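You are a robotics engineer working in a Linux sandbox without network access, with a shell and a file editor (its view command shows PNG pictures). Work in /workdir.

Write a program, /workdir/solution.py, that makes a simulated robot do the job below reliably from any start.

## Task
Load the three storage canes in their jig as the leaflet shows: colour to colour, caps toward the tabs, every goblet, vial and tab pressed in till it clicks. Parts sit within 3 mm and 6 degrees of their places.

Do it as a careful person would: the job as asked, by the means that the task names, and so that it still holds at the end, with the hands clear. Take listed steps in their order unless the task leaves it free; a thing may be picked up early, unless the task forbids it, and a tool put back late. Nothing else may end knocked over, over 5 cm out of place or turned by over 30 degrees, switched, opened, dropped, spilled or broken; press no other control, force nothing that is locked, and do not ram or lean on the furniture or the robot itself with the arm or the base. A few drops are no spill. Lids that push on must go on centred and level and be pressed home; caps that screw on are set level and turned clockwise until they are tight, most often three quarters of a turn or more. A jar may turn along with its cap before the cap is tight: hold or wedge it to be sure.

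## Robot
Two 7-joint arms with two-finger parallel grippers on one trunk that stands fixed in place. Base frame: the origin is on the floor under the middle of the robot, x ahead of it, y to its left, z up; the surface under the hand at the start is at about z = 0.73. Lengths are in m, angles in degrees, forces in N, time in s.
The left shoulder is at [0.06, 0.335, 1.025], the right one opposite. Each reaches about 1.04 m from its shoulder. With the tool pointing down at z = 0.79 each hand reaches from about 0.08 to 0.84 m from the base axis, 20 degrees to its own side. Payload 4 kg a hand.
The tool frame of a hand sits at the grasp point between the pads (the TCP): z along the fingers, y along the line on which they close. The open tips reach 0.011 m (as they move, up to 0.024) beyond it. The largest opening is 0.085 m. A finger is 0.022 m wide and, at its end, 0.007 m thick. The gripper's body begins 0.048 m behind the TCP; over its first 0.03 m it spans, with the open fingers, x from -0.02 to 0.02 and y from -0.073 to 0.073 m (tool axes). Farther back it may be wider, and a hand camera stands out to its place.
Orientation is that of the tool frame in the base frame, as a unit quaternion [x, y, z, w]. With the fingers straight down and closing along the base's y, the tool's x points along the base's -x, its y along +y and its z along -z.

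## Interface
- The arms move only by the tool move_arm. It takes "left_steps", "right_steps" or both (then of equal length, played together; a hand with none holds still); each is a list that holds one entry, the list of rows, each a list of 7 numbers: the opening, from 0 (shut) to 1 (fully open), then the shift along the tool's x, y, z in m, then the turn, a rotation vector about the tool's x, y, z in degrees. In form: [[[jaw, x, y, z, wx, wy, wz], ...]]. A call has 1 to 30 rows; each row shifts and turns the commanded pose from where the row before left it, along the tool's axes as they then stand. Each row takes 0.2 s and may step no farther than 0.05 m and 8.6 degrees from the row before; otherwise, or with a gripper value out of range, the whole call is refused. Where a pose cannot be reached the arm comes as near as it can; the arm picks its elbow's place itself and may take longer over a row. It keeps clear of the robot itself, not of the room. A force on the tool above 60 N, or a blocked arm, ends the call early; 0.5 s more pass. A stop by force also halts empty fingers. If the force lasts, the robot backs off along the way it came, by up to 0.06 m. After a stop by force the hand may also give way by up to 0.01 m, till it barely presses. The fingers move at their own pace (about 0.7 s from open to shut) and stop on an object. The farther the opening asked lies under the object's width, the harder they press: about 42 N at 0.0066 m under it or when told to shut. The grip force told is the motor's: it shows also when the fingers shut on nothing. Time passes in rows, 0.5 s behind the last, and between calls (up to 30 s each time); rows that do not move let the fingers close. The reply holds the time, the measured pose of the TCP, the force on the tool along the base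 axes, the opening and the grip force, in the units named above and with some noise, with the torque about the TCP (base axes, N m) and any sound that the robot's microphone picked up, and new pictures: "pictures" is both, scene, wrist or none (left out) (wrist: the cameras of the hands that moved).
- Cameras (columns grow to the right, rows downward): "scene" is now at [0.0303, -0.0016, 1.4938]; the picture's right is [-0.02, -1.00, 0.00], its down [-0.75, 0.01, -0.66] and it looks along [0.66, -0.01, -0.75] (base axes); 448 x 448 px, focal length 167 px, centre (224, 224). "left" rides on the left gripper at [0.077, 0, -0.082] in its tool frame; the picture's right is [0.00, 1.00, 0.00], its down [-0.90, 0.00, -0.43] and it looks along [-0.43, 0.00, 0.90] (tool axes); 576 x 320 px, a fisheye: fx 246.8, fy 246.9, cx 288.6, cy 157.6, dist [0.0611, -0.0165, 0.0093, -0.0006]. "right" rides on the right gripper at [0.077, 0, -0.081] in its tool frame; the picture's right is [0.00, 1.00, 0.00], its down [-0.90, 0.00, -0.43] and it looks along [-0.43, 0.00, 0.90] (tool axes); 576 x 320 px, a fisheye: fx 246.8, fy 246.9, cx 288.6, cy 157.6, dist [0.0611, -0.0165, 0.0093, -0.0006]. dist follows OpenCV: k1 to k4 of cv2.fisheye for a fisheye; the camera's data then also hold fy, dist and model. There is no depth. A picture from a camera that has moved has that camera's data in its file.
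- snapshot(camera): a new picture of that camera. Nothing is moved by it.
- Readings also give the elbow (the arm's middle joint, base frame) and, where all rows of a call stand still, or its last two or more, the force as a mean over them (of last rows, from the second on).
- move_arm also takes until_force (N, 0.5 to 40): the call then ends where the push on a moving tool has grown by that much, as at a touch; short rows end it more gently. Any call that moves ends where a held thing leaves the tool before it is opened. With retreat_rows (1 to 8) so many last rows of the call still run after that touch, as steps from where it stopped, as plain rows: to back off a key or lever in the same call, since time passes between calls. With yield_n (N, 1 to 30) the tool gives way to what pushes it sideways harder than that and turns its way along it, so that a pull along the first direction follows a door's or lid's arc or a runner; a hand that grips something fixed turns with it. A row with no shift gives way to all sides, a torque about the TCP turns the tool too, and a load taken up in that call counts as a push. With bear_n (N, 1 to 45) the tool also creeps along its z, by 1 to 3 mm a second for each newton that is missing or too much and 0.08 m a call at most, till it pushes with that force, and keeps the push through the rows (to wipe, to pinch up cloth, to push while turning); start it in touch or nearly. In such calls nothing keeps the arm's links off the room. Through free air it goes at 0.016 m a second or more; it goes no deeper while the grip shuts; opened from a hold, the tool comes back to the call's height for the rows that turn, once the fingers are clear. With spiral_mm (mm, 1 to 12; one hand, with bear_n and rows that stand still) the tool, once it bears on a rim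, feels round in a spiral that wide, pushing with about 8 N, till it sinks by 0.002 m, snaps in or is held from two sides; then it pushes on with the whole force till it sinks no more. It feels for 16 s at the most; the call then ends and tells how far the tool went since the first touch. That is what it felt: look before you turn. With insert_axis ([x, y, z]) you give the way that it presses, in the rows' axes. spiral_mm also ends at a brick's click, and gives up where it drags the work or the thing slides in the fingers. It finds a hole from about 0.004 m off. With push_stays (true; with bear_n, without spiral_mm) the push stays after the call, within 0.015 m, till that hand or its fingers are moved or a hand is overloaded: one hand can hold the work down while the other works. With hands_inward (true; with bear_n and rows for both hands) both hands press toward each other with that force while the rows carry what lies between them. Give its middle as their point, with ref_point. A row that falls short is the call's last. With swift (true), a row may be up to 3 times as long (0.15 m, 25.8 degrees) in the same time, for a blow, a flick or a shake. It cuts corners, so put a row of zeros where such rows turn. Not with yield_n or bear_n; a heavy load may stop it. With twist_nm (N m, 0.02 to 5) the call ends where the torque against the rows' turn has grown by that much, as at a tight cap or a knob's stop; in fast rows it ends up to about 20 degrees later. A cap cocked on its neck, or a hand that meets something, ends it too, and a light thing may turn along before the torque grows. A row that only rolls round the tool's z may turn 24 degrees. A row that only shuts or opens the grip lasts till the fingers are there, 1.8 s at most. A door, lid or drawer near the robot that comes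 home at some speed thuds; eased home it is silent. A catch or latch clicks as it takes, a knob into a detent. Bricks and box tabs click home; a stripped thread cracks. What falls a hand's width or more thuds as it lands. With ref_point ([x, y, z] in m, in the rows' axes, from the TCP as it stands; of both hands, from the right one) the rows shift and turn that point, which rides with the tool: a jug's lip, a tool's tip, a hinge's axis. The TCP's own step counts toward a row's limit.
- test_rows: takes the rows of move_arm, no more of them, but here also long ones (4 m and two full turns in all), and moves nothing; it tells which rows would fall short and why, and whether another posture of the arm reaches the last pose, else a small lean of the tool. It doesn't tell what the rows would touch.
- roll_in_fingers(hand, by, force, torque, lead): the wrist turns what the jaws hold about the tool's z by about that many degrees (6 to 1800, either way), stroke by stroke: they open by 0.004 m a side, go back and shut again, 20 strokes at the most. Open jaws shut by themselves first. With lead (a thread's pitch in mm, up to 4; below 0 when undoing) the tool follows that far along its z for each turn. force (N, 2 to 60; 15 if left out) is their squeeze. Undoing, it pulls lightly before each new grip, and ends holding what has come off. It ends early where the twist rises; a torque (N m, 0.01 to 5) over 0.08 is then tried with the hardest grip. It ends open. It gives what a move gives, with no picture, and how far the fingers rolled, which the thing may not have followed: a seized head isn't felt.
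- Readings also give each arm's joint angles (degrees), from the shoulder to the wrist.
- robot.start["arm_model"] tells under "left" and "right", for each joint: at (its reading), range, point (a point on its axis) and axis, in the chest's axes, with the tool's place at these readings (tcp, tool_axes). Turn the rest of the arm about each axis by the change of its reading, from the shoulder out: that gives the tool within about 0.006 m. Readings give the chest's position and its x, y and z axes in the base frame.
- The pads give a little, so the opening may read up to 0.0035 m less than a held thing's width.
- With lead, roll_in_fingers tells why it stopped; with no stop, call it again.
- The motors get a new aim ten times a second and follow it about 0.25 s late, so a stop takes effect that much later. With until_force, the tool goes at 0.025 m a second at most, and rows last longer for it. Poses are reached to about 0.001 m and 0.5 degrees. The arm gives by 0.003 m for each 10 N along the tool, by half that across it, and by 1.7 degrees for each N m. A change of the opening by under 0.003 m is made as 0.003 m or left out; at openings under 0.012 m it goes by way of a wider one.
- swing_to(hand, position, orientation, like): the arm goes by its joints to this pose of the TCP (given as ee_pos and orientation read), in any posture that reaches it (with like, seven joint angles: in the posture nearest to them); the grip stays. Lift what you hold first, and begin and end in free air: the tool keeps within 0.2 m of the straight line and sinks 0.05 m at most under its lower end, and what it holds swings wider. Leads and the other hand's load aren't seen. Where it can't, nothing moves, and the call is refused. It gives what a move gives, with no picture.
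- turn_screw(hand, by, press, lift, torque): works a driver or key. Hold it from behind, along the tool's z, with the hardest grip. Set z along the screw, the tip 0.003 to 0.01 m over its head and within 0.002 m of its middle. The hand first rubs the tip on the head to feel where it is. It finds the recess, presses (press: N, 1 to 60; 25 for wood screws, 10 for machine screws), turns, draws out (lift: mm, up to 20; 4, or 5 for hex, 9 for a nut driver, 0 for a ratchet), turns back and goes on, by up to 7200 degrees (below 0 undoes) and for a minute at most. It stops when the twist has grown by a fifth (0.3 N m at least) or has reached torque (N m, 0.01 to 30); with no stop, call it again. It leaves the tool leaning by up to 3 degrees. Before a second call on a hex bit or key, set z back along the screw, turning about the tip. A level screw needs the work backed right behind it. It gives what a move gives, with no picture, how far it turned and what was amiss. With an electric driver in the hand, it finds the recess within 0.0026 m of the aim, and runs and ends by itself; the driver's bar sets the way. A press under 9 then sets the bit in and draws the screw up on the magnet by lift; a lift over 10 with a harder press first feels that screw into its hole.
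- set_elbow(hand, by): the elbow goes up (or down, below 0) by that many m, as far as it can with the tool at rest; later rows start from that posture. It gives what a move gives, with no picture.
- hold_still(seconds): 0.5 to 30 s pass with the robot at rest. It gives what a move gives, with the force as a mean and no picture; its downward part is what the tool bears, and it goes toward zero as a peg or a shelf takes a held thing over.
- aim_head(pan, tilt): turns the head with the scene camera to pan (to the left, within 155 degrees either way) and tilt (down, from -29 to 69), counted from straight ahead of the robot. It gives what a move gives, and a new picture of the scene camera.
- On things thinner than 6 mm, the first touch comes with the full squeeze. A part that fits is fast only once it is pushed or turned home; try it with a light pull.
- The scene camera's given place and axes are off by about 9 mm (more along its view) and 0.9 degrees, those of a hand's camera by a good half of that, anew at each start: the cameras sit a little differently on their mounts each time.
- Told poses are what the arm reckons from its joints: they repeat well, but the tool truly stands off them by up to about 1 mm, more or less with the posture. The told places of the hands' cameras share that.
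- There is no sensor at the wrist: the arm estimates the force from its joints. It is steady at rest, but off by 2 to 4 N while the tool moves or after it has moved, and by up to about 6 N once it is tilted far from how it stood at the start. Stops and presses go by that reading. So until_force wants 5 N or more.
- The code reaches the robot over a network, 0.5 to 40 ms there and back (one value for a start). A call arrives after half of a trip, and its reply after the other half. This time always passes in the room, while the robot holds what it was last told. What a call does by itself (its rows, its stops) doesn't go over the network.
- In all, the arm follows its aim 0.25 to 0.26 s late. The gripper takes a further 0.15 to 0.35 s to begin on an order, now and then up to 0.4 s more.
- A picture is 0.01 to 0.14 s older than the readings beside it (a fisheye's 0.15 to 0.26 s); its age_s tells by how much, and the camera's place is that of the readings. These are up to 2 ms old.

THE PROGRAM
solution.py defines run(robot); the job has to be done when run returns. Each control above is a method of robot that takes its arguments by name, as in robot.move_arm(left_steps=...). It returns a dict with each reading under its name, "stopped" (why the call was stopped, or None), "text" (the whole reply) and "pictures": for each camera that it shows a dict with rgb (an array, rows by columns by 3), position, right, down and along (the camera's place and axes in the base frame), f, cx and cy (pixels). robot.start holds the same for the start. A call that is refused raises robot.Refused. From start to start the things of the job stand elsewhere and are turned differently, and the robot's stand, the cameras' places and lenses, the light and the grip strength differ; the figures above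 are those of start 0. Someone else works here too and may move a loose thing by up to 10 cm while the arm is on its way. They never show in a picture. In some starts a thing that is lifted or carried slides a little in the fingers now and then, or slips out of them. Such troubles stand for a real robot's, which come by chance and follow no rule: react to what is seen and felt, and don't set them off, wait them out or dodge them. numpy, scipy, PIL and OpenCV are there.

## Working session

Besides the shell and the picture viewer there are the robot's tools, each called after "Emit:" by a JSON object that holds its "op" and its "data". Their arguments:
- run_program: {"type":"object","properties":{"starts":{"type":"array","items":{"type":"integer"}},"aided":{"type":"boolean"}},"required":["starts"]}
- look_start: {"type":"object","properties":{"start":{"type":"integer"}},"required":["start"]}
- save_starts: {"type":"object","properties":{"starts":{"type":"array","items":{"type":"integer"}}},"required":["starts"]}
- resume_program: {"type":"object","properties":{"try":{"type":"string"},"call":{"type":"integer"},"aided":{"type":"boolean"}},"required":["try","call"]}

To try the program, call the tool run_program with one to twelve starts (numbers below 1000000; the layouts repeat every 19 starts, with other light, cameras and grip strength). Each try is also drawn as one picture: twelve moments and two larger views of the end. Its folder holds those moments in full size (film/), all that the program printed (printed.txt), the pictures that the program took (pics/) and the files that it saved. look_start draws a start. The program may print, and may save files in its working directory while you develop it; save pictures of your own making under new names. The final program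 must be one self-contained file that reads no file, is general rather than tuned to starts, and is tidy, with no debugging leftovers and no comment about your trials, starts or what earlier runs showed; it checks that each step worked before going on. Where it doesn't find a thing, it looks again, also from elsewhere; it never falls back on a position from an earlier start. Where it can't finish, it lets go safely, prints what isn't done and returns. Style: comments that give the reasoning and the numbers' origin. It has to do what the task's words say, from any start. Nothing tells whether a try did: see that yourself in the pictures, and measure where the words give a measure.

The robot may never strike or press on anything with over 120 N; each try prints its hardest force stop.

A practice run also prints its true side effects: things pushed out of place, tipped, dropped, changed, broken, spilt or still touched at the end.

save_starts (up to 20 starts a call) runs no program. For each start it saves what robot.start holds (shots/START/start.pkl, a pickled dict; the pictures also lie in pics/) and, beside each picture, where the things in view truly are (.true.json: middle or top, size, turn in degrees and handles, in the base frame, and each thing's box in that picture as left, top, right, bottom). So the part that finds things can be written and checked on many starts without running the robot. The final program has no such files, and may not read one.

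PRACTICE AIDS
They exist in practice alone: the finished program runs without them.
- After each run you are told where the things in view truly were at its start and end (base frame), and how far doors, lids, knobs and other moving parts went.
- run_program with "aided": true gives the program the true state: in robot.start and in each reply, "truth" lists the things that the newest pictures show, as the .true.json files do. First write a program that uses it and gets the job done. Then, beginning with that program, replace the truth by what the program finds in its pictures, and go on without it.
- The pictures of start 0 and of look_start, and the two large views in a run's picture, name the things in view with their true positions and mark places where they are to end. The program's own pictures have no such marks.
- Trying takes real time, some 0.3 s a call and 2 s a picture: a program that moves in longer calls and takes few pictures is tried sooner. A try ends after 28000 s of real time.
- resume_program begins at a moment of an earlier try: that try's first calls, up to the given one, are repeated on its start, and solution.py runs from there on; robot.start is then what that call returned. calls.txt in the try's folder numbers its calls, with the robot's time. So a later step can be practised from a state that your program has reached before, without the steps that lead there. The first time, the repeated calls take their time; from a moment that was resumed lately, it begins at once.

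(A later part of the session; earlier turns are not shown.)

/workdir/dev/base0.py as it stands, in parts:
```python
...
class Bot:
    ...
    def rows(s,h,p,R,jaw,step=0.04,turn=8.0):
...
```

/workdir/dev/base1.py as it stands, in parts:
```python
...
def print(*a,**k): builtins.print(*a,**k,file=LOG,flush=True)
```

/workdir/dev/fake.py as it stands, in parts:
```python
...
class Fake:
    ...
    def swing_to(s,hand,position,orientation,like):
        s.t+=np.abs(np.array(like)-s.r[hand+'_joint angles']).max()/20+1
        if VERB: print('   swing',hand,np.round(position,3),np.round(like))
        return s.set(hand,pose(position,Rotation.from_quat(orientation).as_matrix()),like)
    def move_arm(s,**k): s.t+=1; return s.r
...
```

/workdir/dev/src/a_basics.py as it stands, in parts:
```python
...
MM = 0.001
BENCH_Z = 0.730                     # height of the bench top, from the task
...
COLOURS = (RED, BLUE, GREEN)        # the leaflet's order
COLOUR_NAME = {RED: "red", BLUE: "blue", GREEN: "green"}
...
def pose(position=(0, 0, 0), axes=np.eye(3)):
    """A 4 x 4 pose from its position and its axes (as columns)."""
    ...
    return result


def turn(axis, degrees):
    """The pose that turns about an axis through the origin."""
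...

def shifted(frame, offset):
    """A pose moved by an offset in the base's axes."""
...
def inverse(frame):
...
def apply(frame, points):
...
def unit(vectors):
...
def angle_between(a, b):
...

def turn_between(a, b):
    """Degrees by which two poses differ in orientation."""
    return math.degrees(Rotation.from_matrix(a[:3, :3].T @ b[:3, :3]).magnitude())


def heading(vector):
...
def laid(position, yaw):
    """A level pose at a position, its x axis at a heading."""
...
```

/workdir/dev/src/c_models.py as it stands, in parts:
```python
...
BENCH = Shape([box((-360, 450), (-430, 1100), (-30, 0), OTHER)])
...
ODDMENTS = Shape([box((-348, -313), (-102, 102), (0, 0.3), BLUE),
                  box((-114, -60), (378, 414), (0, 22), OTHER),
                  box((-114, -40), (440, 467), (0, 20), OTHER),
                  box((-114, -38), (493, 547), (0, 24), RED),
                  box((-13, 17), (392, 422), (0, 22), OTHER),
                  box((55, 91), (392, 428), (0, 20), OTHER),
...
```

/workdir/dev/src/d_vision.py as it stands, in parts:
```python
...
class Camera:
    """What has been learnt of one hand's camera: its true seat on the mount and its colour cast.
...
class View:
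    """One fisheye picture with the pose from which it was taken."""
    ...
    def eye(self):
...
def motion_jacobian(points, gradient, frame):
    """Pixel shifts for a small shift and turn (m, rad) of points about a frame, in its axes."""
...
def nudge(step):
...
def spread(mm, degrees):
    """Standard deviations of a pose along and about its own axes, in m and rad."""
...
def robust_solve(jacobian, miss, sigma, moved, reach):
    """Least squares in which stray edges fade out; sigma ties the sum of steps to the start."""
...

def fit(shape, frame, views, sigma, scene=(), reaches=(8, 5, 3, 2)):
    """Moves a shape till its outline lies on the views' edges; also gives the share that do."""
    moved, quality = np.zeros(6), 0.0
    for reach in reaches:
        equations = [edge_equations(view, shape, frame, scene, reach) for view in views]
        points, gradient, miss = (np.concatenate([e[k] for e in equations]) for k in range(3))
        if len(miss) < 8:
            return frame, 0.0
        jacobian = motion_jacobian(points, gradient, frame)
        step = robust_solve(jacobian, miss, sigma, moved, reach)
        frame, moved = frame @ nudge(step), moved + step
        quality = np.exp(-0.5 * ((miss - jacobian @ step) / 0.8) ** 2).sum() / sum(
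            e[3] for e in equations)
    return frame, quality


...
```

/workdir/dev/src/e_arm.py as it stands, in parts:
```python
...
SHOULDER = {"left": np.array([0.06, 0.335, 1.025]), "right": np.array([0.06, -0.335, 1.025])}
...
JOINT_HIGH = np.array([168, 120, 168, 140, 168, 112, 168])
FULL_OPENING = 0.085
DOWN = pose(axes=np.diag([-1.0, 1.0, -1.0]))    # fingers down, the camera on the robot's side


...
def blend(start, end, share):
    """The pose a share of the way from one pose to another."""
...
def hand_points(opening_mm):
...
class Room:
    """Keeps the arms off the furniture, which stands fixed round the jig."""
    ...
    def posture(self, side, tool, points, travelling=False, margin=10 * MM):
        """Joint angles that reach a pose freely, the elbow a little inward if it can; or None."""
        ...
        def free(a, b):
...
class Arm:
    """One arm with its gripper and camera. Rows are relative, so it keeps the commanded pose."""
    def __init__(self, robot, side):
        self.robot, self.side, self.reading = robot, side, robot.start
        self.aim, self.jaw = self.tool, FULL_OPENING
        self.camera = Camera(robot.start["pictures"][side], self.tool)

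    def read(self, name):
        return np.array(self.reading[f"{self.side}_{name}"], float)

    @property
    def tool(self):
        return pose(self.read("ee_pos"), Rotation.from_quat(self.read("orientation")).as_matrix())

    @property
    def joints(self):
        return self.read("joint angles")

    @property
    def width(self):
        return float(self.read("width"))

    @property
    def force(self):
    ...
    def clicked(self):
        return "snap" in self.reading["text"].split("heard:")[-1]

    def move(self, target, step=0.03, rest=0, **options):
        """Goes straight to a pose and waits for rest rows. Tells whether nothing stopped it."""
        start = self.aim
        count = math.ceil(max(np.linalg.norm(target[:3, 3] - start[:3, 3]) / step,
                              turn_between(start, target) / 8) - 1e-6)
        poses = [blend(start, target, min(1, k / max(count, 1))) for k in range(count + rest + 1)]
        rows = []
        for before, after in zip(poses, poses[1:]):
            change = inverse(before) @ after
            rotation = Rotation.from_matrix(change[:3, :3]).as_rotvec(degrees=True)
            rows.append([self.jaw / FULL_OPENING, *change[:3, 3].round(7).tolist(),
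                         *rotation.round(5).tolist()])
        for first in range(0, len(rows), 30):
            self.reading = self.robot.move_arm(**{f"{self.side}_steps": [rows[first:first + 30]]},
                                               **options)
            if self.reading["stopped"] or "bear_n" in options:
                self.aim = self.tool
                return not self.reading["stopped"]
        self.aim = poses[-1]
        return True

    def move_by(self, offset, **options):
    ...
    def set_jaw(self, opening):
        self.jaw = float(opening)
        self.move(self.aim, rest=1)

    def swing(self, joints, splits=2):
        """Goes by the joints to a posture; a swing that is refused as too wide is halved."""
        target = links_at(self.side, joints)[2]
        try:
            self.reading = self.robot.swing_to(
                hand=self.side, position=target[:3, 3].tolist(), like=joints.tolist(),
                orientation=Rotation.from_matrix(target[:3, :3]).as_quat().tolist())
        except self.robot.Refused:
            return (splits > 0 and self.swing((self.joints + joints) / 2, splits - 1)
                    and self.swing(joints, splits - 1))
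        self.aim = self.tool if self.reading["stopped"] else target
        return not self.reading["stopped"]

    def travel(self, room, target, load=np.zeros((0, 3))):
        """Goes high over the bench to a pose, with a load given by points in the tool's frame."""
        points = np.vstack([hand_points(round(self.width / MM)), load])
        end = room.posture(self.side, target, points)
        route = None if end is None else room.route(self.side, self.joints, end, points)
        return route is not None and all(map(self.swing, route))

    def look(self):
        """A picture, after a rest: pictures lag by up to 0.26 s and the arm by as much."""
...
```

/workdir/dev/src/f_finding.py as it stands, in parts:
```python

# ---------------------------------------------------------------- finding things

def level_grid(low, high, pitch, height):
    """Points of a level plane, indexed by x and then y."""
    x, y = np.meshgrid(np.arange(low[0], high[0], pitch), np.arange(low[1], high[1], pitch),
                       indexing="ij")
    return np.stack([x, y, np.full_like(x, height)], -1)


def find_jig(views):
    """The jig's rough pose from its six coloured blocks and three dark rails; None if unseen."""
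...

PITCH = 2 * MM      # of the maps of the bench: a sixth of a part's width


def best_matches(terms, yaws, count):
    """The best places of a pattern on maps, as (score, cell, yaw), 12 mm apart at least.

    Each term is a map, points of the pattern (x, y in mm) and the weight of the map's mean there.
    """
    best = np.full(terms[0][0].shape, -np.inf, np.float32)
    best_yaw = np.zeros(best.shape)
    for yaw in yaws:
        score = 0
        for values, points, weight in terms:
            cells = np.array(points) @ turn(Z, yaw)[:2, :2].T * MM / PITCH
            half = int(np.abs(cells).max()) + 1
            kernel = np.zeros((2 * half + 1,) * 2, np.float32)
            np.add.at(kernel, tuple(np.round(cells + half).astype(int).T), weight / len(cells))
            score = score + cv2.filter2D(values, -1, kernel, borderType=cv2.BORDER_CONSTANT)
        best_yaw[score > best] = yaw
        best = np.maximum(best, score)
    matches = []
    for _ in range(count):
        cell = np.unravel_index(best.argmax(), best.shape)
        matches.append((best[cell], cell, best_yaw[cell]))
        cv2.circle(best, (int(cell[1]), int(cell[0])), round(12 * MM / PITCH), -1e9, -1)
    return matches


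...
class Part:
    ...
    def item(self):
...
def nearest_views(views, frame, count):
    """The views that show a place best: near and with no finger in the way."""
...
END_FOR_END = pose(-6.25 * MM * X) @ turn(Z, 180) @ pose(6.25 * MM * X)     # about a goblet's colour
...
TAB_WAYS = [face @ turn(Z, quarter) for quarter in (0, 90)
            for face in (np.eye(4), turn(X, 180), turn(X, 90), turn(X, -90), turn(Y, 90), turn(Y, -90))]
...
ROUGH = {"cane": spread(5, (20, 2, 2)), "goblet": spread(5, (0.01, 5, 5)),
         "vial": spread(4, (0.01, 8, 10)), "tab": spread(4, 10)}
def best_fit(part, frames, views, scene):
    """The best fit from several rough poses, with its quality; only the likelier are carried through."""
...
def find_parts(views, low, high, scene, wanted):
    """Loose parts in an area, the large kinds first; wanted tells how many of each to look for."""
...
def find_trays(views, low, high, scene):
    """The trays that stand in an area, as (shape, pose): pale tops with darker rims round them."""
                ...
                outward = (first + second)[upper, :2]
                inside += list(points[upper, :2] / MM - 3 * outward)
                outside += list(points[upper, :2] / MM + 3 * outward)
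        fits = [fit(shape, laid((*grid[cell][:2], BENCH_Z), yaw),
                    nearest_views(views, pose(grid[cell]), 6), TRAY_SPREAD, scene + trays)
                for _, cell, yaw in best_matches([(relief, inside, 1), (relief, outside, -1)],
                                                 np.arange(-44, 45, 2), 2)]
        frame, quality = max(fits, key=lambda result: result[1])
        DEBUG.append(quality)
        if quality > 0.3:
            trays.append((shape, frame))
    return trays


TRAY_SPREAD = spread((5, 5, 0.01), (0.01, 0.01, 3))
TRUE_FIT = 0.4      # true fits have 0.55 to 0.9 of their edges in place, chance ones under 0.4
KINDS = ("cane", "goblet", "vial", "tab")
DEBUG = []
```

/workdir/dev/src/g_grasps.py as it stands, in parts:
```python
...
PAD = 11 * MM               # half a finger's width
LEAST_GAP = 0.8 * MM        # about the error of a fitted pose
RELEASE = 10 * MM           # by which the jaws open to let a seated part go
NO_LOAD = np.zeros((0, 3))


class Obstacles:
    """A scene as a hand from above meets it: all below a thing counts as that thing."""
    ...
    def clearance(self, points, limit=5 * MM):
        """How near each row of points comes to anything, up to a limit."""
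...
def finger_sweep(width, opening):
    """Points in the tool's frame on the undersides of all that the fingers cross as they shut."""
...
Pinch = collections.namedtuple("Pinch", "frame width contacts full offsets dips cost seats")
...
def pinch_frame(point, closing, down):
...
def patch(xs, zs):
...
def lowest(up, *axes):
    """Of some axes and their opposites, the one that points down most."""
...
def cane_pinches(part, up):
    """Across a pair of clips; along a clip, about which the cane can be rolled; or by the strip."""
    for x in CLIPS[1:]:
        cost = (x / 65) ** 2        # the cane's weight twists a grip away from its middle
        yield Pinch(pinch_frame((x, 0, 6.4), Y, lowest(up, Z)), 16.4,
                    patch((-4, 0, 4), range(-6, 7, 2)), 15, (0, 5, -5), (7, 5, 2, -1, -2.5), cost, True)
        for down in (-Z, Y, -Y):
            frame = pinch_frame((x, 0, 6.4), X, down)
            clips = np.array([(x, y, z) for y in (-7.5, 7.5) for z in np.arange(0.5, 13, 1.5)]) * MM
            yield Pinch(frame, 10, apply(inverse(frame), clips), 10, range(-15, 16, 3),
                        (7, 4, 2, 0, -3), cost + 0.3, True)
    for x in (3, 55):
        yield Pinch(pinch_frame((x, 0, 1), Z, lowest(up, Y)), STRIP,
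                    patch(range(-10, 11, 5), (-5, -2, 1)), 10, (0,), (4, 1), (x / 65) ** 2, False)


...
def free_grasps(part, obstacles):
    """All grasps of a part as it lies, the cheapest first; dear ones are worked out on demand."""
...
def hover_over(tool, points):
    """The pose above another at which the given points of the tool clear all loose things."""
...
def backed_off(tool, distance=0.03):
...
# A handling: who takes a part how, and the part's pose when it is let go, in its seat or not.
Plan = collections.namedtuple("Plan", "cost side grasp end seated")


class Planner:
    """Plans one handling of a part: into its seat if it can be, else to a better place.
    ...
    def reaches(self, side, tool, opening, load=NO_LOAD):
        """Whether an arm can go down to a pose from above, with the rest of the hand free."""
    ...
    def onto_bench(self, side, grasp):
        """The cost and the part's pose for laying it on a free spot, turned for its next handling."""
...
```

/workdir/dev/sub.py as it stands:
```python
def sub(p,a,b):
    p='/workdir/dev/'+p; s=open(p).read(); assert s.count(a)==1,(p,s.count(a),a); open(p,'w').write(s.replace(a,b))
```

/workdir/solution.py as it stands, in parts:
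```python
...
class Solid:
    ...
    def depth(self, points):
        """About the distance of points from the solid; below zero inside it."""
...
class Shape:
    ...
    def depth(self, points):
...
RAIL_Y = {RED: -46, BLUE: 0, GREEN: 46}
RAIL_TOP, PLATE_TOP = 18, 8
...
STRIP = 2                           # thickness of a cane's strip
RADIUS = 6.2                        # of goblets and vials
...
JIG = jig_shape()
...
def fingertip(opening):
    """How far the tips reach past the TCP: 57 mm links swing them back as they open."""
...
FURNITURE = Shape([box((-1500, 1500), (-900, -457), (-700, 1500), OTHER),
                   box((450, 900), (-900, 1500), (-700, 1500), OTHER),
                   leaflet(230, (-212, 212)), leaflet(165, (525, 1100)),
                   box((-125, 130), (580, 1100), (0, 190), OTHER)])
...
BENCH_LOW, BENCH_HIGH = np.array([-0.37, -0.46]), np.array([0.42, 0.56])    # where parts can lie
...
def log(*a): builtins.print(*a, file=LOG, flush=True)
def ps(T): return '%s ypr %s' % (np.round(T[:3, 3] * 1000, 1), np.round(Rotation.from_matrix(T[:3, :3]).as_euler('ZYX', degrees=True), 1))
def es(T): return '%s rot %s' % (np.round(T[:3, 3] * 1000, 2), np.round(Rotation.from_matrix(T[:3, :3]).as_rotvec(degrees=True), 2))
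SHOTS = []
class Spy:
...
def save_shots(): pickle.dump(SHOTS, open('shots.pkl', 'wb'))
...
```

View /workdir/tmp/m.png

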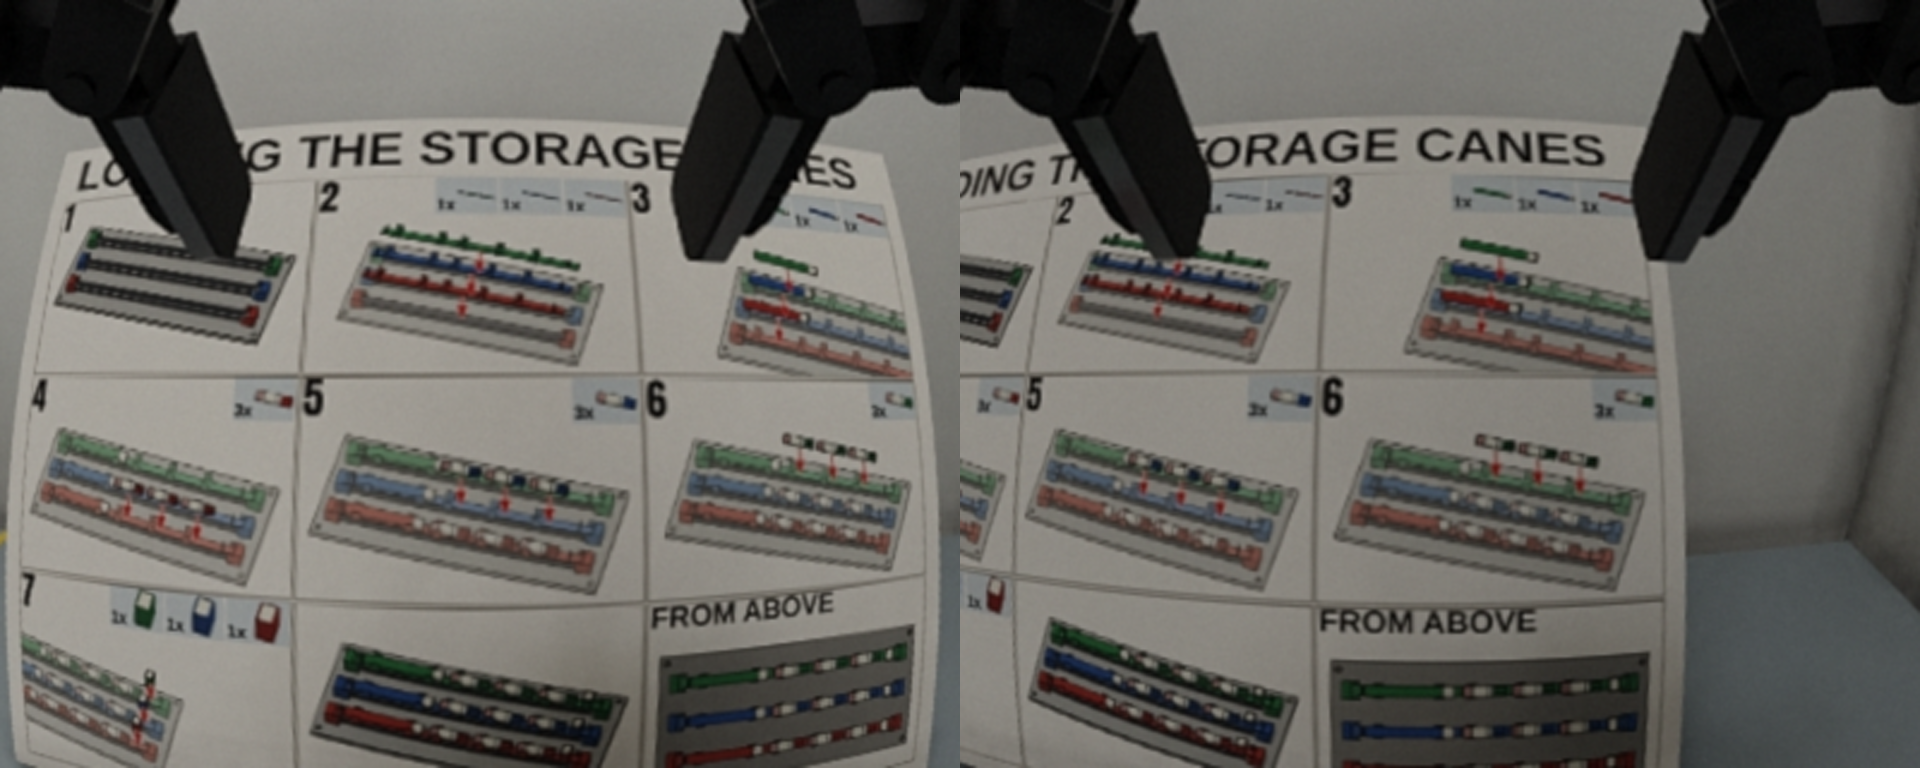

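```bash
cd /workdir && python3 - <<'EOF'
import sys; sys.path.insert(0,'dev')
from sub import sub
# --- arm: common frame, sounds, jaw
sub('src/e_arm.py','''        self.robot, self.side, self.reading = robot, side, robot.start
        self.aim, self.jaw = self.tool, FULL_OPENING
        self.camera = Camera(robot.start["pictures"][side], self.tool)

    def read(self, name):
        return np.array(self.reading[f"{self.side}_{name}"], float)

    @property
    def tool(self):
        return pose(self.read("ee_pos"), Rotation.from_quat(self.read("orientation")).as_matrix())
''','''        self.robot, self.side, self.reading = robot, side, robot.start
        self.camera = Camera(robot.start["pictures"][side], self.told)
        self.aim, self.jaw, self.sounds = self.told, FULL_OPENING, ""

    def read(self, name):
        return np.array(self.reading[f"{self.side}_{name}"], float)

    def note(self, reading):
        self.reading = reading
        self.sounds += reading["text"].partition("heard:")[2].partition("\\n")[0]

    @property
    def told(self):
        return pose(self.read("ee_pos"), Rotation.from_quat(self.read("orientation")).as_matrix())

    @property
    def tool(self):
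        return self.camera.base @ self.told
''')
sub('src/e_arm.py','''        return "snap" in self.reading["text"].split("heard:")[-1]
''','''        """Whether a part has snapped in, and not popped out again, since sounds were last cleared."""
        return self.sounds.rfind("snap") > self.sounds.rfind("pop")
''')
sub('src/e_arm.py','''            self.reading = self.robot.move_arm(**{f"{self.side}_steps": [rows[first:first + 30]]},
                                               **options)
            if self.reading["stopped"] or "bear_n" in options:
                self.aim = self.tool
                return not self.reading["stopped"]
''','''            self.note(self.robot.move_arm(**{f"{self.side}_steps": [rows[first:first + 30]]}, **options))
            if self.reading["stopped"]:
                self.aim = self.tool
                return False
''')
sub('src/e_arm.py','''        self.jaw = float(opening)
''','''        if 0 < abs(opening - self.jaw) < 4 * MM:    # the jaws don't make changes under 3 mm
            self.set_jaw(opening + 10 * MM)
        self.jaw = float(opening)
''')
sub('src/e_arm.py','''            self.reading = self.robot.swing_to(
                hand=self.side, position=target[:3, 3].tolist(), like=joints.tolist(),
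                orientation=Rotation.from_matrix(target[:3, :3]).as_quat().tolist())
''','''            self.note(self.robot.swing_to(
                hand=self.side, position=target[:3, 3].tolist(), like=joints.tolist(),
                orientation=Rotation.from_matrix(target[:3, :3]).as_quat().tolist()))
''')
sub('src/e_arm.py','''self.tool if self.reading["stopped"] else target''','''self.tool if self.reading["stopped"] else self.camera.base @ target''')
sub('src/e_arm.py','''    def travel(self, room, target, load=np.zeros((0, 3))):''','''    def travel(self, room, target, load=NO_LOAD):''')
sub('src/e_arm.py','''FULL_OPENING = 0.085
''','''FULL_OPENING = 0.085
NO_LOAD = np.zeros((0, 3))
''')
sub('src/g_grasps.py','''NO_LOAD = np.zeros((0, 3))
''','')
sub('src/g_grasps.py','''    for x in (3, 55):
        yield Pinch(pinch_frame((x, 0, 1), Z, lowest(up, Y)), STRIP,
                    patch(range(-10, 11, 5), (-5, -2, 1)), 10, (0,), (4, 1), (x / 65) ** 2, False)
''','')
sub('src/g_grasps.py','''    """Across a pair of clips; along a clip, about which the cane can be rolled; or by the strip."""''','''    """Across a pair of clips, or along a clip: held so, the cane can be rolled upright."""''')
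# --- fit along other axes
sub('src/d_vision.py','''def fit(shape, frame, views, sigma, scene=(), reaches=(8, 5, 3, 2)):
    """Moves a shape till its outline lies on the views' edges; also gives the share that do."""
    moved, quality = np.zeros(6), 0.0
''','''def fit(shape, frame, views, sigma, scene=(), reaches=(8, 5, 3, 2), about=None):
    """Moves a shape till its outline lies on the views' edges; also gives the share that do.

    sigma tells how far it may move along and about its own axes, or those of the given pose.
    """
    moved, quality = np.zeros(6), 0.0
    pivot = np.eye(4) if about is None else inverse(frame) @ about
''')
sub('src/d_vision.py','''        jacobian = motion_jacobian(points, gradient, frame)
        step = robust_solve(jacobian, miss, sigma, moved, reach)
        frame, moved = frame @ nudge(step), moved + step
''','''        jacobian = motion_jacobian(points, gradient, frame @ pivot)
        step = robust_solve(jacobian, miss, sigma, moved, reach)
        frame, moved = frame @ pivot @ nudge(step) @ inverse(pivot), moved + step
''')
sub('src/f_finding.py','''        DEBUG.append(quality)
''','')
sub('src/f_finding.py','''TRAY_SPREAD = spread((5, 5, 0.01), (0.01, 0.01, 3))
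TRUE_FIT = 0.4      # true fits have 0.55 to 0.9 of their edges in place, chance ones under 0.4
KINDS = ("cane", "goblet", "vial", "tab")
DEBUG = []
''','')
sub('src/f_finding.py','''# ---------------------------------------------------------------- finding things

''','''# ---------------------------------------------------------------- finding things

PITCH = 2 * MM      # of the maps of the bench: a sixth of a part's width
TRUE_FIT = 0.4      # true fits have 0.55 to 0.9 of their edges in place, chance ones under 0.4
TRAY_SPREAD = spread((5, 5, 0.01), (0.01, 0.01, 3))
KINDS = ("cane", "goblet", "vial", "tab")


''')
sub('src/f_finding.py','''PITCH = 2 * MM      # of the maps of the bench: a sixth of a part's width


def best_matches''','''def best_matches''')
s=open('dev/src/f_finding.py').read().rstrip()+'\n'; open('dev/src/f_finding.py','w').write(s)
sub('src/a_basics.py','''def turn_between(a, b):''','''def distance_between(a, b):
    return np.linalg.norm(a[:3, 3] - b[:3, 3])


def turn_between(a, b):''')
EOF
cat >> dev/src/g_grasps.py <<'EOF'

    def drag(self, sides):
        """For a part hemmed in: the best way for shut fingertips to press on its top and move it.

        A tube that is moved sideways rolls, and so goes half as far as the fingers.
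        """
        part, best = self.part, None
        level = laid(part.frame[:3, 3], heading(part.frame[:3, 1]) - 90)
        skin = apply(part.frame, part.shape.skin)
        tips = finger_sweep(0.0, 0.0)
        rolls = part.kind in ("goblet", "vial")
        for x, y in ((0, 7), (0, -7), (0, 10), (0, -10), (0, 15), (0, -15),
                     (15, 0), (-15, 0), (30, 0), (-30, 0)):
            shift = level[:3, :3] @ (x, y, 0) * MM
            # Raised a little, the part is clear of what it lies on, and meets only what bars its way.
            if min(self.obstacles.clearance(skin + share * shift + 2 * MM * Z) for share in (0.5, 1)) < 0:
                continue
            moved = Part(part.kind, part.colour, shifted(part.frame, shift))
            grasp = next(free_grasps(moved, self.obstacles), None)
            cost = math.hypot(x, y) / 10 + (x != 0) + (grasp.cost if grasp else np.inf)
            if cost >= (best.cost if best else np.inf):
                continue
            lead = shift / 2 if rolls and y else np.zeros(3)
            half = part.shape.corners[:, 0].max()
            for share, yaw, side in itertools.product((0, 0.35, -0.35, 0.7, -0.7), (90, -90, 0, 180), sides):
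                spot = apply(part.frame, share * half * X)
                spot[2] = skin[np.linalg.norm((skin - spot)[:, :2], axis=1) < PAD, 2].max() + fingertip(0.0)
                start = shifted(pose(spot, level[:3, :3]), -lead) @ turn(Z, yaw) @ DOWN
                finish = shifted(start, shift + 2 * lead)
                if all(self.obstacles.clearance(apply(tool, tips)) > LEAST_GAP
                       and self.reaches(side, tool, 0.0) for tool in (start, finish)):
                    best = Drag(cost, side, start, finish, moved.frame)
                    break
        return best
EOF
python3 - <<'EOF'
import sys; sys.path.insert(0,'/workdir/dev')
from sub import sub
sub('src/g_grasps.py','''Plan = collections.namedtuple("Plan", "cost side grasp end seated")
''','''Plan = collections.namedtuple("Plan", "cost side grasp end seated")
# The tool's poses at the start and finish of a drag, and the part's pose after it.
Drag = collections.namedtuple("Drag", "cost side start finish end")
''')
EOF
cat > dev/src/h_bench.py <<'EOF'


# ---------------------------------------------------------------- keeping track of the bench

# A place to fill: its part's kind and colour, and the part's x and z on the cane in mm.
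Seat = collections.namedtuple("Seat", "kind colour x z")
# The leaflet's steps; within one, the order is free.
STEPS = [[Seat("cane", colour, 0, 0) for colour in COLOURS],
         [Seat("goblet", colour, -87.7, 8.2) for colour in COLOURS],
         *([Seat("vial", colour, x, 8.2) for x in (-11, 41, 93)] for colour in COLOURS),
         [Seat("tab", colour, 131.2, 10.5) for colour in COLOURS]]
SEATS = [seat for step in STEPS for seat in step]

PARKED = {"left": laid((0.36, 0.55, 1.05), 180) @ DOWN, "right": laid((0.38, -0.37, 1.05), 180) @ DOWN}
# Points to look at (x, y from the jig's middle) and the hand's yaw. The jig is seen with the
# hand turned three ways, which tells the camera's own errors from the jig's place.
JIG_STATIONS = {"right": [(0, -0.02, 90), (0, 0.12, 90), (0, 0, 180), (0, 0.02, -90), (0, -0.12, -90)],
                "left": [(0, 0.02, 90), (0, 0.15, 90), (0, 0.08, 180), (0, 0.12, -90)]}
BENCH_STATIONS = {"right": [(0.13, 0.06), (0.13, -0.08), (0.14, -0.22), (0.2, -0.35),
                            (-0.16, -0.35), (-0.16, -0.22), (-0.16, -0.08), (-0.16, 0.06)],
                  "left": [(0.14, 0.2), (0.2, 0.34), (0.14, 0.48),
                           (-0.16, 0.48), (-0.16, 0.34), (-0.16, 0.2)]}
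CLOSE = 0.17        # the camera's height for a close look: 0.7 mm a pixel, the fingertips 65 mm up
# The ways in which a part may have been mistaken from afar.
MISTAKES = {"goblet": [np.eye(4), END_FOR_END], "tab": TAB_WAYS}
# How far a fixed thing may seem off from another posture of the arm, in mm and degrees.
POSTURE_SPREAD = spread((1.5, 1.5, 1), 0.3)


def other_side(side):
    return "left" if side == "right" else "right"


class Bench:
    """What is known of the bench, and the looking that keeps it up to date."""

    def __init__(self, robot):
        self.robot = robot
        self.arms = {side: Arm(robot, side) for side in ("right", "left")}
        self.working = self.jig = self.room = None
        self.fixed, self.fixtures = [], {}      # the furniture; the poses of the jig and the trays
        self.loose, self.seated = [], {}

    def scene(self, without=None):
        parts = [*self.loose, *self.seated.values()]
        return [*self.fixed, *self.fixtures.items(), *(part.item for part in parts if part is not without)]

    def seat_pose(self, seat):
        return self.jig @ pose(np.array([seat.x, RAIL_Y[seat.colour], RAIL_TOP + seat.z]) * MM)

    def on_jig(self, part):
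        """Whether a part reaches over the jig's plate, to where fingers will have to work."""
        local = apply(inverse(self.jig) @ part.frame, part.shape.skin)
        return bool((np.abs(local[:, :2]) < (165 * MM, 70 * MM)).all(1).any())

    def park(self, side):
        return self.arms[side].travel(self.room, PARKED[side])

    def take(self, side):
        """An arm to work with; the other one is parked out of its way first."""
        if self.working != side:
            self.park(other_side(side))
            self.working = side
        return self.arms[side]

    def viewpoint(self, side, target, yaw, distance):
        """A tool pose that has a point in the clear middle of its picture, or None.

        The point lies 15 degrees off the fingers' direction, seen from the camera at
        (77, 0, -82) mm. Out of reach, the hand leans toward its shoulder or the open bench.
        """
        upright = turn(Z, yaw) @ DOWN @ pose((0.27 * distance - 0.077, 0, 0.082 - distance))
        for lean in (0, 10, 20, 30, 40):
            for toward in (SHOULDER[side], self.jig[:3, 3] - 0.2 * X):
                tool = pose(target) @ turn(unit(np.cross(Z, toward - target)), lean) @ upright
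                tool = shifted(tool, Z * 0.7 * distance * (1 - math.cos(math.radians(lean))))
                if self.room.posture(side, tool, hand_points(85), True) is not None:
                    return tool
        return None

    def pictures(self, side, tools):
        arm = self.take(side)
        return [arm.look() for tool in tools if tool is not None and arm.travel(self.room, tool)]

    def look_at(self, side, stations, distance):
        return self.pictures(side, [self.viewpoint(side, self.jig[:3, 3] + (x, y, 0), yaw, distance)
                                    for x, y, yaw in stations])

    def set_jig(self, jig):
        self.jig, self.room, self.fixtures[JIG] = jig, Room(jig), jig
        self.fixed = [(shape, pose(jig[:3, 3])) for shape in (FURNITURE, BENCH, ODDMENTS)]

    def locate_jig(self):
        """Finds the jig roughly, if need be from higher up. Tells whether it is found."""
        views = [View(self.robot.start["pictures"][side], arm.camera, arm.width)
                 for side, arm in self.arms.items()]
        for offset in (0.08 * Z, 0.06 * X, None):
            jig = find_jig(views)
            if jig is not None:
                self.set_jig(jig)
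                return True
            if offset is not None:
                for arm in self.arms.values():
                    arm.move_by(offset, until_force=10)
                views = [arm.look() for arm in self.arms.values()]
        return False

    def calibrate(self, side):
        """Fits one camera to the jig; the right arm's reckoning is the common one. Gives the views."""
        arm = self.arms[side]
        for distance in (0.22, 0.25, 0.19):
            views = self.look_at(side, JIG_STATIONS[side], distance)
            jig = calibrate(arm.camera, self.jig, views) if views else None
            if jig is not None:
                if side == "right":
                    self.set_jig(jig)
                else:
                    arm.camera.base = self.jig @ inverse(jig)
                    arm.aim = arm.camera.base @ arm.aim
                return views
        return None

    def survey(self, first=False):
        """Looks over the whole bench and finds all loose parts and trays anew."""
        views = []
        for side in self.arms:
            near = self.calibrate(side) if first else self.look_at(side, JIG_STATIONS[side], 0.22)
            if near is None:
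                return False
            views += near + self.look_at(side, [(x, y, -90) for x, y in BENCH_STATIONS[side]], 0.27)
        wanted = collections.Counter(seat[:2] for seat in SEATS if seat not in self.seated)
        low, high = self.jig[:2, 3] + BENCH_LOW, self.jig[:2, 3] + BENCH_HIGH
        self.loose, self.fixtures = [], {JIG: self.jig}
        self.loose = find_parts(views, low, high, self.scene(), wanted)
        self.fixtures.update(find_trays(views, low, high, self.scene()))
        return True

    def close_views(self, side, part, yaw):
        """Three close pictures round a part, at about a yaw; along it if it is a cane."""
        def tools(yaw):
            if part.kind == "cane":
                targets = apply(part.frame, np.array([(-90, 30, 0), (0, -30, 0), (90, 30, 0)]) * MM)
            else:
                targets = apply(laid(part.frame[:3, 3], yaw),
                                np.array([(25, 65, 0), (-45, 0, 0), (25, -65, 0)]) * MM)
            return [self.viewpoint(side, target, yaw, CLOSE) for target in targets]

        def leaning(tools):
            return sum(90 if tool is None else angle_between(tool[:3, 2], -Z) for tool in tools)

        choice = tools(yaw)
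        if leaning(choice) > 35:
            choice = min([choice, *map(tools, (-90, 90, 180, 0))], key=leaning)
        return self.pictures(side, choice)

    def refit(self, part, views):
        """Fits a part to close views, or finds it anew in them. Tells whether it is there."""
        if not views:
            return False
        scene = self.scene(part)
        frames = [part.frame @ way for way in MISTAKES.get(part.kind, [np.eye(4)])]
        frame, quality = best_fit(part, frames, views, scene)
        if quality < 0.6:
            middle, reach = part.frame[:2, 3], 0.16 + part.shape.corners[:, 0].max()
            for found in find_parts(views, middle - reach, middle + reach, scene,
                                    {(part.kind, part.colour): 1}):
                if found.quality > quality:
                    frame, quality = found.frame, found.quality
        if quality > TRUE_FIT:
            part.frame, part.quality = frame, quality
        return quality > TRUE_FIT

    def examine(self, side, part, yaw):
        """Measures a part and what lies round it from close by. Tells whether it is there."""
        before = part.frame
        views = self.close_views(side, part, yaw)
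        if not self.refit(part, views):
            return False
        if distance_between(before, part.frame) > 0.03:     # seen only from the side so far
            views = self.close_views(side, part, yaw)
            if not self.refit(part, views):
                return False

        def near(shape, frame):
            return shape.depth(apply(inverse(frame) @ part.frame, part.shape.corners)).min() < 0.04

        for shape, frame in list(self.fixtures.items()):
            if near(shape, frame):
                start, sigma = (self.jig, POSTURE_SPREAD) if shape is JIG else (frame, TRAY_SPREAD)
                others = [item for item in self.scene() if item[0] is not shape]
                frame, quality = fit(shape, start, views, sigma, others)
                if quality > 0.3:
                    self.fixtures[shape] = frame
        for other in self.loose:
            if other is not part and near(*other.item):
                frame, quality = fit(*other.item, views, ROUGH[other.kind], self.scene(other))
                if quality > TRUE_FIT:
                    other.frame = frame
        return True

    def search(self, side, part):
        """Looks for a part that is not where it was: round that place, then all over the bench."""
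        targets = part.frame[:3, 3] + np.array([(1, 1, 0), (1, -1, 0), (-1, -1, 0), (-1, 1, 0)]) * 0.07
        targets[:, 2] = BENCH_Z
        if not self.refit(part, self.pictures(side, [self.viewpoint(side, target, -90, 0.25)
                                                     for target in targets])):
            self.survey()

    def sits(self, seat, views):
        """Whether views show a seat's part in it: within 3 mm and 6 degrees, less a margin."""
        part, place = self.seated[seat], self.seat_pose(seat)
        frame, quality = fit(part.shape, place, views, spread(2, 2), self.scene(part))
        ends = np.outer((-1, 1), part.shape.corners[:, 0].max() * X)
        miss = np.linalg.norm(apply(frame, ends) - apply(place, ends), axis=1).max()
        return (quality > TRUE_FIT and miss < 2.8 * MM
                and (seat.kind in ("goblet", "vial") or turn_between(frame, place) < 5.5))

    def inspect(self):
        """Looks at the jig and takes the parts that don't sit right, seen twice, for loose again."""
        doubtful = list(self.seated)
        for yaw in (-90, 90):
            if doubtful:
                views = self.look_at("right", [(x, y, yaw) for x, y in (
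                    (0.03, 0.1), (-0.03, 0.05), (0.03, 0), (-0.03, -0.05), (0.03, -0.1), (-0.03, -0.13))], CLOSE)
                doubtful = [seat for seat in doubtful
                            if not self.sits(seat, nearest_views(views, self.seat_pose(seat), 6))]
        self.loose += [self.seated.pop(seat) for seat in doubtful]
        return not doubtful
EOF
rm dev/src/h_job.py; cat > dev/src/i_job.py <<'EOF'


# ---------------------------------------------------------------- handling the parts

TOUCH = 7           # N that end a guarded move; the force estimate wanders by 4 N in motion
GRIP_PUSH = 23      # N through the grip: a part slides in the fingers from about 28 N on
TIP_PUSH = 50       # N with the fingertips: push fits take up to 45 N, the arm stops at 60 N
# A held part may slide along the pads and turn between them, and do nothing else (tool's axes).
IN_HAND = spread((3, 0.5, 2), (0.7, 4, 0.7))


def yaw_of(tool):
    return heading(-tool[:3, 0])


class Loader:
    """Works through the leaflet, one handling at a time, each planned from fresh pictures."""

    def __init__(self, bench):
        self.bench = bench
        self.tries = collections.Counter()

    def planner(self, part, seat):
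        place = None if seat is None else self.bench.seat_pose(seat)
        return Planner(self.bench.room, self.bench.scene(part), part, place)

    def holds(self, arm, grasp):
        """The opening reads up to 3.5 mm under a held part's width."""
        return -5 * MM < arm.width - grasp.width < 2.5 * MM

    def rise(self, arm, load=NO_LOAD):
        points = np.vstack([hand_points(round(arm.width / MM)), load])
        return arm.move(hover_over(arm.aim, points), step=0.01)

    def go_over(self, arm, tool, load=NO_LOAD):
        points = np.vstack([hand_points(round(arm.width / MM)), load])
        return arm.travel(self.bench.room, hover_over(tool, points), load)

    def pick(self, arm, part, grasp):
        """Takes a part and lifts it. Gives the grasp as it was made, or None with the hand empty."""
        arm.set_jaw(grasp.opening)
        if not self.go_over(arm, backed_off(grasp.tool)):
            part.failures.append(grasp.tool)
            return None
        if arm.move(backed_off(grasp.tool), step=0.005, until_force=TOUCH + 2):
            # A last look shows whether the part is still there, and takes out this posture's error.
            frame, quality = fit(*part.item, [arm.look()], spread(1, 1), self.bench.scene(part))
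            tool = frame @ inverse(part.frame) @ grasp.tool
            log("last look", "%.2f" % quality, es(inverse(grasp.tool) @ tool))
            if quality > 0.3 and distance_between(tool, grasp.tool) < 3 * MM:
                arm.move(backed_off(tool, 0.025))
                arm.move(tool, step=0.004, until_force=TOUCH)
                if distance_between(arm.tool, tool) < 1.5 * MM:
                    arm.set_jaw(0)
                    grasp = grasp._replace(grip=grasp.grip @ inverse(tool) @ arm.tool)
                    if (self.holds(arm, grasp) and arm.move_by(0.015 * Z, step=0.003, until_force=30)
                            and self.rise(arm, apply(inverse(grasp.grip), part.shape.corners))
                            and self.holds(arm, grasp)):
                        return grasp
                    if arm.width > 3 * MM and distance_between(arm.tool, tool) > 5 * MM:
                        arm.move(tool, step=0.004, until_force=TOUCH)   # held askew: back down with it
                    arm.set_jaw(max(grasp.opening, arm.width + 4 * MM))
                arm.move(backed_off(arm.aim, 0.02))
        part.failures.append(grasp.tool)
        self.rise(arm)
        return None

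    def let_go(self, arm, opening):
        arm.set_jaw(opening)
        arm.move(backed_off(arm.aim, 0.02), step=0.005)
        self.rise(arm)

    def set_down(self, arm, part, grasp, end):
        """Lowers a held part till it lands, at most 1 mm under a pose, and lets it go."""
        tool = end @ grasp.grip
        arm.move(shifted(tool, 0.015 * Z), step=0.005, until_force=TOUCH + 2) and arm.move(
            shifted(tool, -1 * MM * Z), step=0.002, until_force=TOUCH - 1)
        part.frame = settled(part, arm.tool @ inverse(grasp.grip))
        self.let_go(arm, grasp.width + RELEASE)

    def put_aside(self, arm, part, grasp):
        """Lays a held part on a free spot, or failing that on whatever is below."""
        result = self.planner(part, None).onto_bench(arm.side, grasp)
        if result and self.go_over(arm, result[1] @ grasp.grip,
                                   apply(inverse(grasp.grip), part.shape.corners)):
            end = result[1]
        else:
            end = arm.tool @ inverse(grasp.grip)
            end = shifted(end, Z * (BENCH_Z - apply(end, part.shape.corners)[:, 2].min()))
        self.set_down(arm, part, grasp, end)

    def push(self, arm, limit, floor):
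        """Pushes down in steps of some 4 N till a click, a limit in N or a floor; then eases off."""
        unloaded = arm.force[2]
        for _ in range(30):
            if arm.clicked or arm.force[2] - unloaded > limit or arm.tool[2, 3] < floor:
                break
            arm.move_by(-1.5 * MM * Z, rest=2)
        # The arm is a spring: at full load it would jump down as the fingers open.
        arm.move_by(Z * max(0, arm.tool[2, 3] - arm.aim[2, 3]) * 2 / 3, rest=1)

    def press_home(self, arm, part):
        """Presses on a part that lies in its seat with the shut fingertips, till it clicks."""
        top = part.frame[:3, 3] + Z * (part.shape.corners[:, 2].max() + fingertip(0.0))
        tool = laid(top, yaw_of(arm.aim)) @ DOWN
        arm.set_jaw(0)
        if arm.move(shifted(tool, 0.02 * Z)):
            arm.move(shifted(tool, 1.5 * MM * Z), step=0.003, until_force=TOUCH)
            if distance_between(arm.tool, tool) < 4.5 * MM:
                self.push(arm, TIP_PUSH, top[2] - 4 * MM)
        self.rise(arm)

    def line_up(self, arm, part, grasp, end, seat):
        """Measures the held part and its seat in the same pictures, so that most errors cancel.

        Beside the rail, the part has the bare plate behind it. Gives grip and end, or None.
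        """
        bench, views = self.bench, []
        for aside in (23 * MM, -23 * MM):
            if not arm.move(shifted(end @ grasp.grip, 0.026 * Z + aside * bench.jig[:3, 1]), step=0.012):
                return None
            views.append(arm.look())
        grips = []
        for view in views:
            held, quality = fit(part.shape, view.tool @ inverse(grasp.grip), [view], IN_HAND,
                                bench.scene(part), (12, 8, 5, 3, 2), view.tool @ pose(0.02 * Z))
            grips.append((quality, inverse(held) @ view.tool))
            log("held", "%.2f" % quality, es(inverse(grips[-1][1]) @ grasp.grip @ pose(0.02 * Z))[0:0], es(inverse(grasp.grip @ pose(0.02 * Z)) @ grips[-1][1] @ pose(0.02 * Z)))
        quality, grip = max(grips, key=lambda result: result[0])
        if min(result[0] for result in grips) > quality - 0.15:
            grip = blend(grips[0][1], grips[1][1], 0.5)
        if seat.kind == "cane":
            shape, frame = JIG, bench.jig
        else:
            shape, frame = bench.seated[Seat("cane", seat.colour, 0, 0)].item
        others = [item for item in bench.scene(part) if item[0] is not shape]
        seen, support = fit(shape, frame, views, POSTURE_SPREAD, others, (6, 4, 3, 2),
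                            pose(end[:3, 3], frame[:3, :3]))
        log("seat", "%.2f" % support, es(inverse(bench.seat_pose(seat)) @ seen @ inverse(frame) @ bench.seat_pose(seat)))
        return (grip, seen @ inverse(frame) @ end) if min(quality, support) > 0.3 else None

    def insert(self, arm, part, grasp, planned, seat):
        """Puts a held part into its seat; one that won't go in is put aside."""
        obstacles = Obstacles(self.bench.scene(part))
        for _ in range(3):
            lined_up = self.line_up(arm, part, grasp, planned, seat)
            if not self.holds(arm, grasp):
                return self.lose(arm, part)
            if lined_up is None:
                break
            grasp, end = grasp._replace(grip=lined_up[0]), lined_up[1]
            fingers = apply(planned @ grasp.grip, finger_sweep(grasp.width, grasp.width + RELEASE))
            if obstacles.clearance(fingers) < 0:    # it has slid too far in the fingers
                break
            tool = end @ grasp.grip
            arm.sounds = ""
            arm.move(shifted(tool, 0.026 * Z), step=0.012)
            arm.move(shifted(tool, 0.015 * Z), rest=1)
            arm.move(shifted(tool, (-0.5 if seat.kind == "cane" else 1.5) * MM * Z), step=0.002,
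                     until_force=TOUCH)
            # A part that is out of line lands on a clip, blade or block, 7 mm too high or more.
            log("landed", "%.1f" % ((arm.tool[2, 3] - tool[2, 3]) / MM))
            if arm.tool[2, 3] - tool[2, 3] < 4 * MM:
                return self.finish(arm, part, grasp, end, seat)
            arm.move(shifted(tool, 0.026 * Z), step=0.005)
        self.rise(arm, apply(inverse(grasp.grip), part.shape.corners))
        return self.put_aside(arm, part, grasp)

    def finish(self, arm, part, grasp, end, seat):
        """Presses a landed part in and lets it go. It counts as seated by its click, a cane by sight."""
        bench = self.bench
        if seat.kind != "cane":
            self.push(arm, GRIP_PUSH, (end @ grasp.grip)[2, 3] - 3 * MM)
        self.let_go(arm, grasp.width + RELEASE)
        part.frame = end
        if seat.kind != "cane" and not arm.clicked:
            self.press_home(arm, part)
        bench.loose.remove(part)
        bench.seated[seat], part.frame = part, bench.seat_pose(seat)
        if not (bench.sits(seat, bench.close_views(arm.side, part, yaw_of(arm.aim)))
                if seat.kind == "cane" else arm.clicked):
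            bench.loose.append(bench.seated.pop(seat))

    def lose(self, arm, part):
        """A part has slipped out: the arm stops where that happens, so the search begins below it."""
        part.frame = laid((*arm.tool[:2, 3], BENCH_Z + RADIUS * MM), heading(part.frame[:3, 0]))
        self.rise(arm)
        self.bench.search(arm.side, part)

    def drag(self, part, drag):
        arm = self.bench.take(drag.side)
        arm.set_jaw(0)
        if self.go_over(arm, drag.start):
            arm.move(shifted(drag.start, 2 * MM * Z), step=0.005, until_force=TOUCH)
            if distance_between(arm.tool, drag.start) < 4 * MM:
                press = -1.5 * MM * Z   # some 5 N
                arm.move(shifted(drag.start, press), rest=1)
                arm.move(shifted(drag.finish, press), step=0.002, rest=2, until_force=20)
                arm.move_by(4 * MM * Z, step=0.001)
                part.frame, part.failures = drag.end, []
            self.rise(arm)

    def make_room(self, part, seat, risk):
        """Where no good grasp is free: moves a neighbour, or the part. Tells whether that helps."""
        bench = self.bench
        for other in bench.loose:
            if other is not part and other.shape.depth(
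                    apply(inverse(other.frame) @ part.frame, part.shape.skin)).min() < 0.015:
                scene = [item for item in bench.scene(part) if item[1] is not other.frame]
                grasp = next(free_grasps(part, Obstacles(scene)), None)
                if grasp and grasp.cost < risk - 3 and self.planner(other, None).best(bench.arms):
                    self.handle(other, None, patient=False)
                    return True
        drag = self.planner(part, seat).drag((bench.working, other_side(bench.working)))
        if drag and drag.cost < risk - 1:
            self.drag(part, drag)
            return True
        return False

    def handle(self, part, seat, patient=True):
        """One handling of a part: toward a seat, or without one out of the way."""
        bench = self.bench
        plan = self.planner(part, seat).best((bench.working, other_side(bench.working)))
        side = plan.side if plan else "left" if part.frame[1, 3] > 0.1 else "right"
        for sides in ((side, other_side(side)), (other_side(side),)):
            if not bench.examine(sides[0], part, yaw_of(plan.grasp.tool) if plan else -90):
                return bench.search(sides[0], part)
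            plan = self.planner(part, seat).best(sides)
            if plan is None or plan.side == sides[0]:
                break
        risk = plan.grasp.cost if plan else np.inf
        if (patient and risk > 5 and self.make_room(part, seat, risk)) or plan is None:
            return None
        arm = bench.take(plan.side)
        grasp = self.pick(arm, part, plan.grasp)
        if grasp is None:
            return None
        part.failures = []
        arrived = self.go_over(arm, plan.end @ grasp.grip, apply(inverse(grasp.grip), part.shape.corners))
        if not self.holds(arm, grasp):
            return self.lose(arm, part)
        if not arrived:
            return self.put_aside(arm, part, grasp)
        if plan.seated:
            return self.insert(arm, part, grasp, plan.end, seat)
        return self.set_down(arm, part, grasp, plan.end)

    def next_handling(self):
        """The part to take next and its seat; a part of None has to be found first."""
        bench = self.bench
        for step in STEPS:
            seats = [seat for seat in step if seat not in bench.seated and self.tries[seat] < 12
                     and (seat.kind == "cane" or Seat("cane", seat.colour, 0, 0) in bench.seated)]
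            if not seats:
                continue
            wanted = {seat[:2] for seat in seats}
            for part in bench.loose:
                key = part.kind, part.colour
                if key not in wanted and self.tries[key] < 12 and bench.on_jig(part):
                    self.tries[key] += 1
                    return part, None
            # What lies on the jig goes first; then from left to right, so arms change but once.
            pairs = [(part, seat) for seat in seats for part in bench.loose
                     if (part.kind, part.colour) == seat[:2]]
            part, seat = min(pairs, default=(None, seats[0]), key=lambda pair: (
                len(pair[0].failures) > 2, not bench.on_jig(pair[0]), -round(pair[0].frame[1, 3], 2)))
            self.tries[seat] += 1 if part else 6
            return part, seat
        return None, None

    def load(self):
        """Fills all seats that can be filled, then checks them by sight and mends what is amiss."""
        for _ in range(3):
            part, seat = self.next_handling()
            while part or seat:
                if part:
                    self.handle(part, seat)
                else:
                    self.bench.survey()
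                part, seat = self.next_handling()
            if self.bench.inspect():
                break


def settled(part, frame):
    """The pose in which a part that is let go comes to rest on the bench."""
    if part.kind in ("goblet", "vial"):
        frame = laid(frame[:3, 3], heading(frame[:3, 0]))
    else:
        down = frame[:3, :3] @ lowest(frame[2, :3], X, Y, Z)
        frame = pose(frame[:3, 3]) @ turn(unit(np.cross(down, -Z)), angle_between(down, -Z)) @ pose(axes=frame[:3, :3])
    return shifted(frame, Z * (BENCH_Z - apply(frame, part.shape.corners)[:, 2].min()))


def run(robot):
    bench = Bench(robot)
    if bench.locate_jig() and bench.survey(first=True):
        Loader(bench).load()
    else:
        print("The jig was not found.")
    if bench.working:
        bench.park(bench.working)
    for seat in SEATS:
        if seat not in bench.seated:
            print(f"Not done: the {COLOUR_NAME[seat.colour]} {seat.kind} at {seat.x:.0f} mm along its rail.")
EOF
cat > dev/trace.py <<'EOF'


# ================= tracing
def _wrap(cls, name, before=None, after=None):
    f = getattr(cls, name)
    def g(self, *a, **k):
        if before: log('>>', name, before(self, *a, **k))
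        t = time.process_time(); r = f(self, *a, **k)
        if after: log('<<', name, after(r, self, *a, **k), '(%.0fs cpu)' % (time.process_time() - t))
        return r
    setattr(cls, name, g)
def _plan(p):
    return p and '%s %s cost %.1f grasp %.1f w%.1f open%.1f slant %d>%d tool %s' % (p.side, 'SEAT' if p.seated else 'bench', p.cost, p.grasp.cost, p.grasp.width / MM, p.grasp.opening / MM, angle_between(p.grasp.tool[:3, 2], -Z), angle_between((p.end @ p.grasp.grip)[:3, 2], -Z), ps(p.grasp.tool))
_wrap(Loader, 'handle', lambda s, p, seat, **k: '=========== %s %s seat %s call %d' % (p, ps(p.frame), seat and seat.x, s.bench.robot.n))
_wrap(Planner, 'best', None, lambda r, *a: _plan(r))
_wrap(Planner, 'drag', None, lambda r, s, *a: r and '%.1f %s %s -> %s' % (r.cost, r.side, ps(r.start), ps(r.finish)))
_wrap(Bench, 'refit', None, lambda r, s, p, v: '%s %d views q%.2f %s' % (r, len(v), p.quality, ps(p.frame)))
_wrap(Bench, 'search', lambda s, side, p: 'TROUBLE ' + str(p))
_wrap(Bench, 'survey', lambda s, **k: '' if k else 'TROUBLE', lambda r, s, **k: '%s %d loose %d fixtures minq %.2f' % (r, len(s.loose), len(s.fixtures), min([p.quality for p in s.loose] + [1])))
_wrap(Bench, 'sits', None, lambda r, s, seat, v: '%s %s' % (r or 'TROUBLE', seat))
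_wrap(Loader, 'pick', None, lambda r, *a: 'ok' if r else 'TROUBLE')
for _n in ('put_aside', 'lose', 'press_home', 'drag'): _wrap(Loader, _n, lambda *a: 'TROUBLE')
_run = run
def run(robot):
    spy = Spy(robot); t = time.time()
    try: _run(spy)
    finally:
        save_shots(); log('END calls', spy.n, 'pictures', len(SHOTS), 'real %.0f cpu %.0f' % (time.time() - t, time.process_time()))
EOF
dev/mk.sh dev/trace.py; wc -l solution.py
```

```text
2028 solution.py
```

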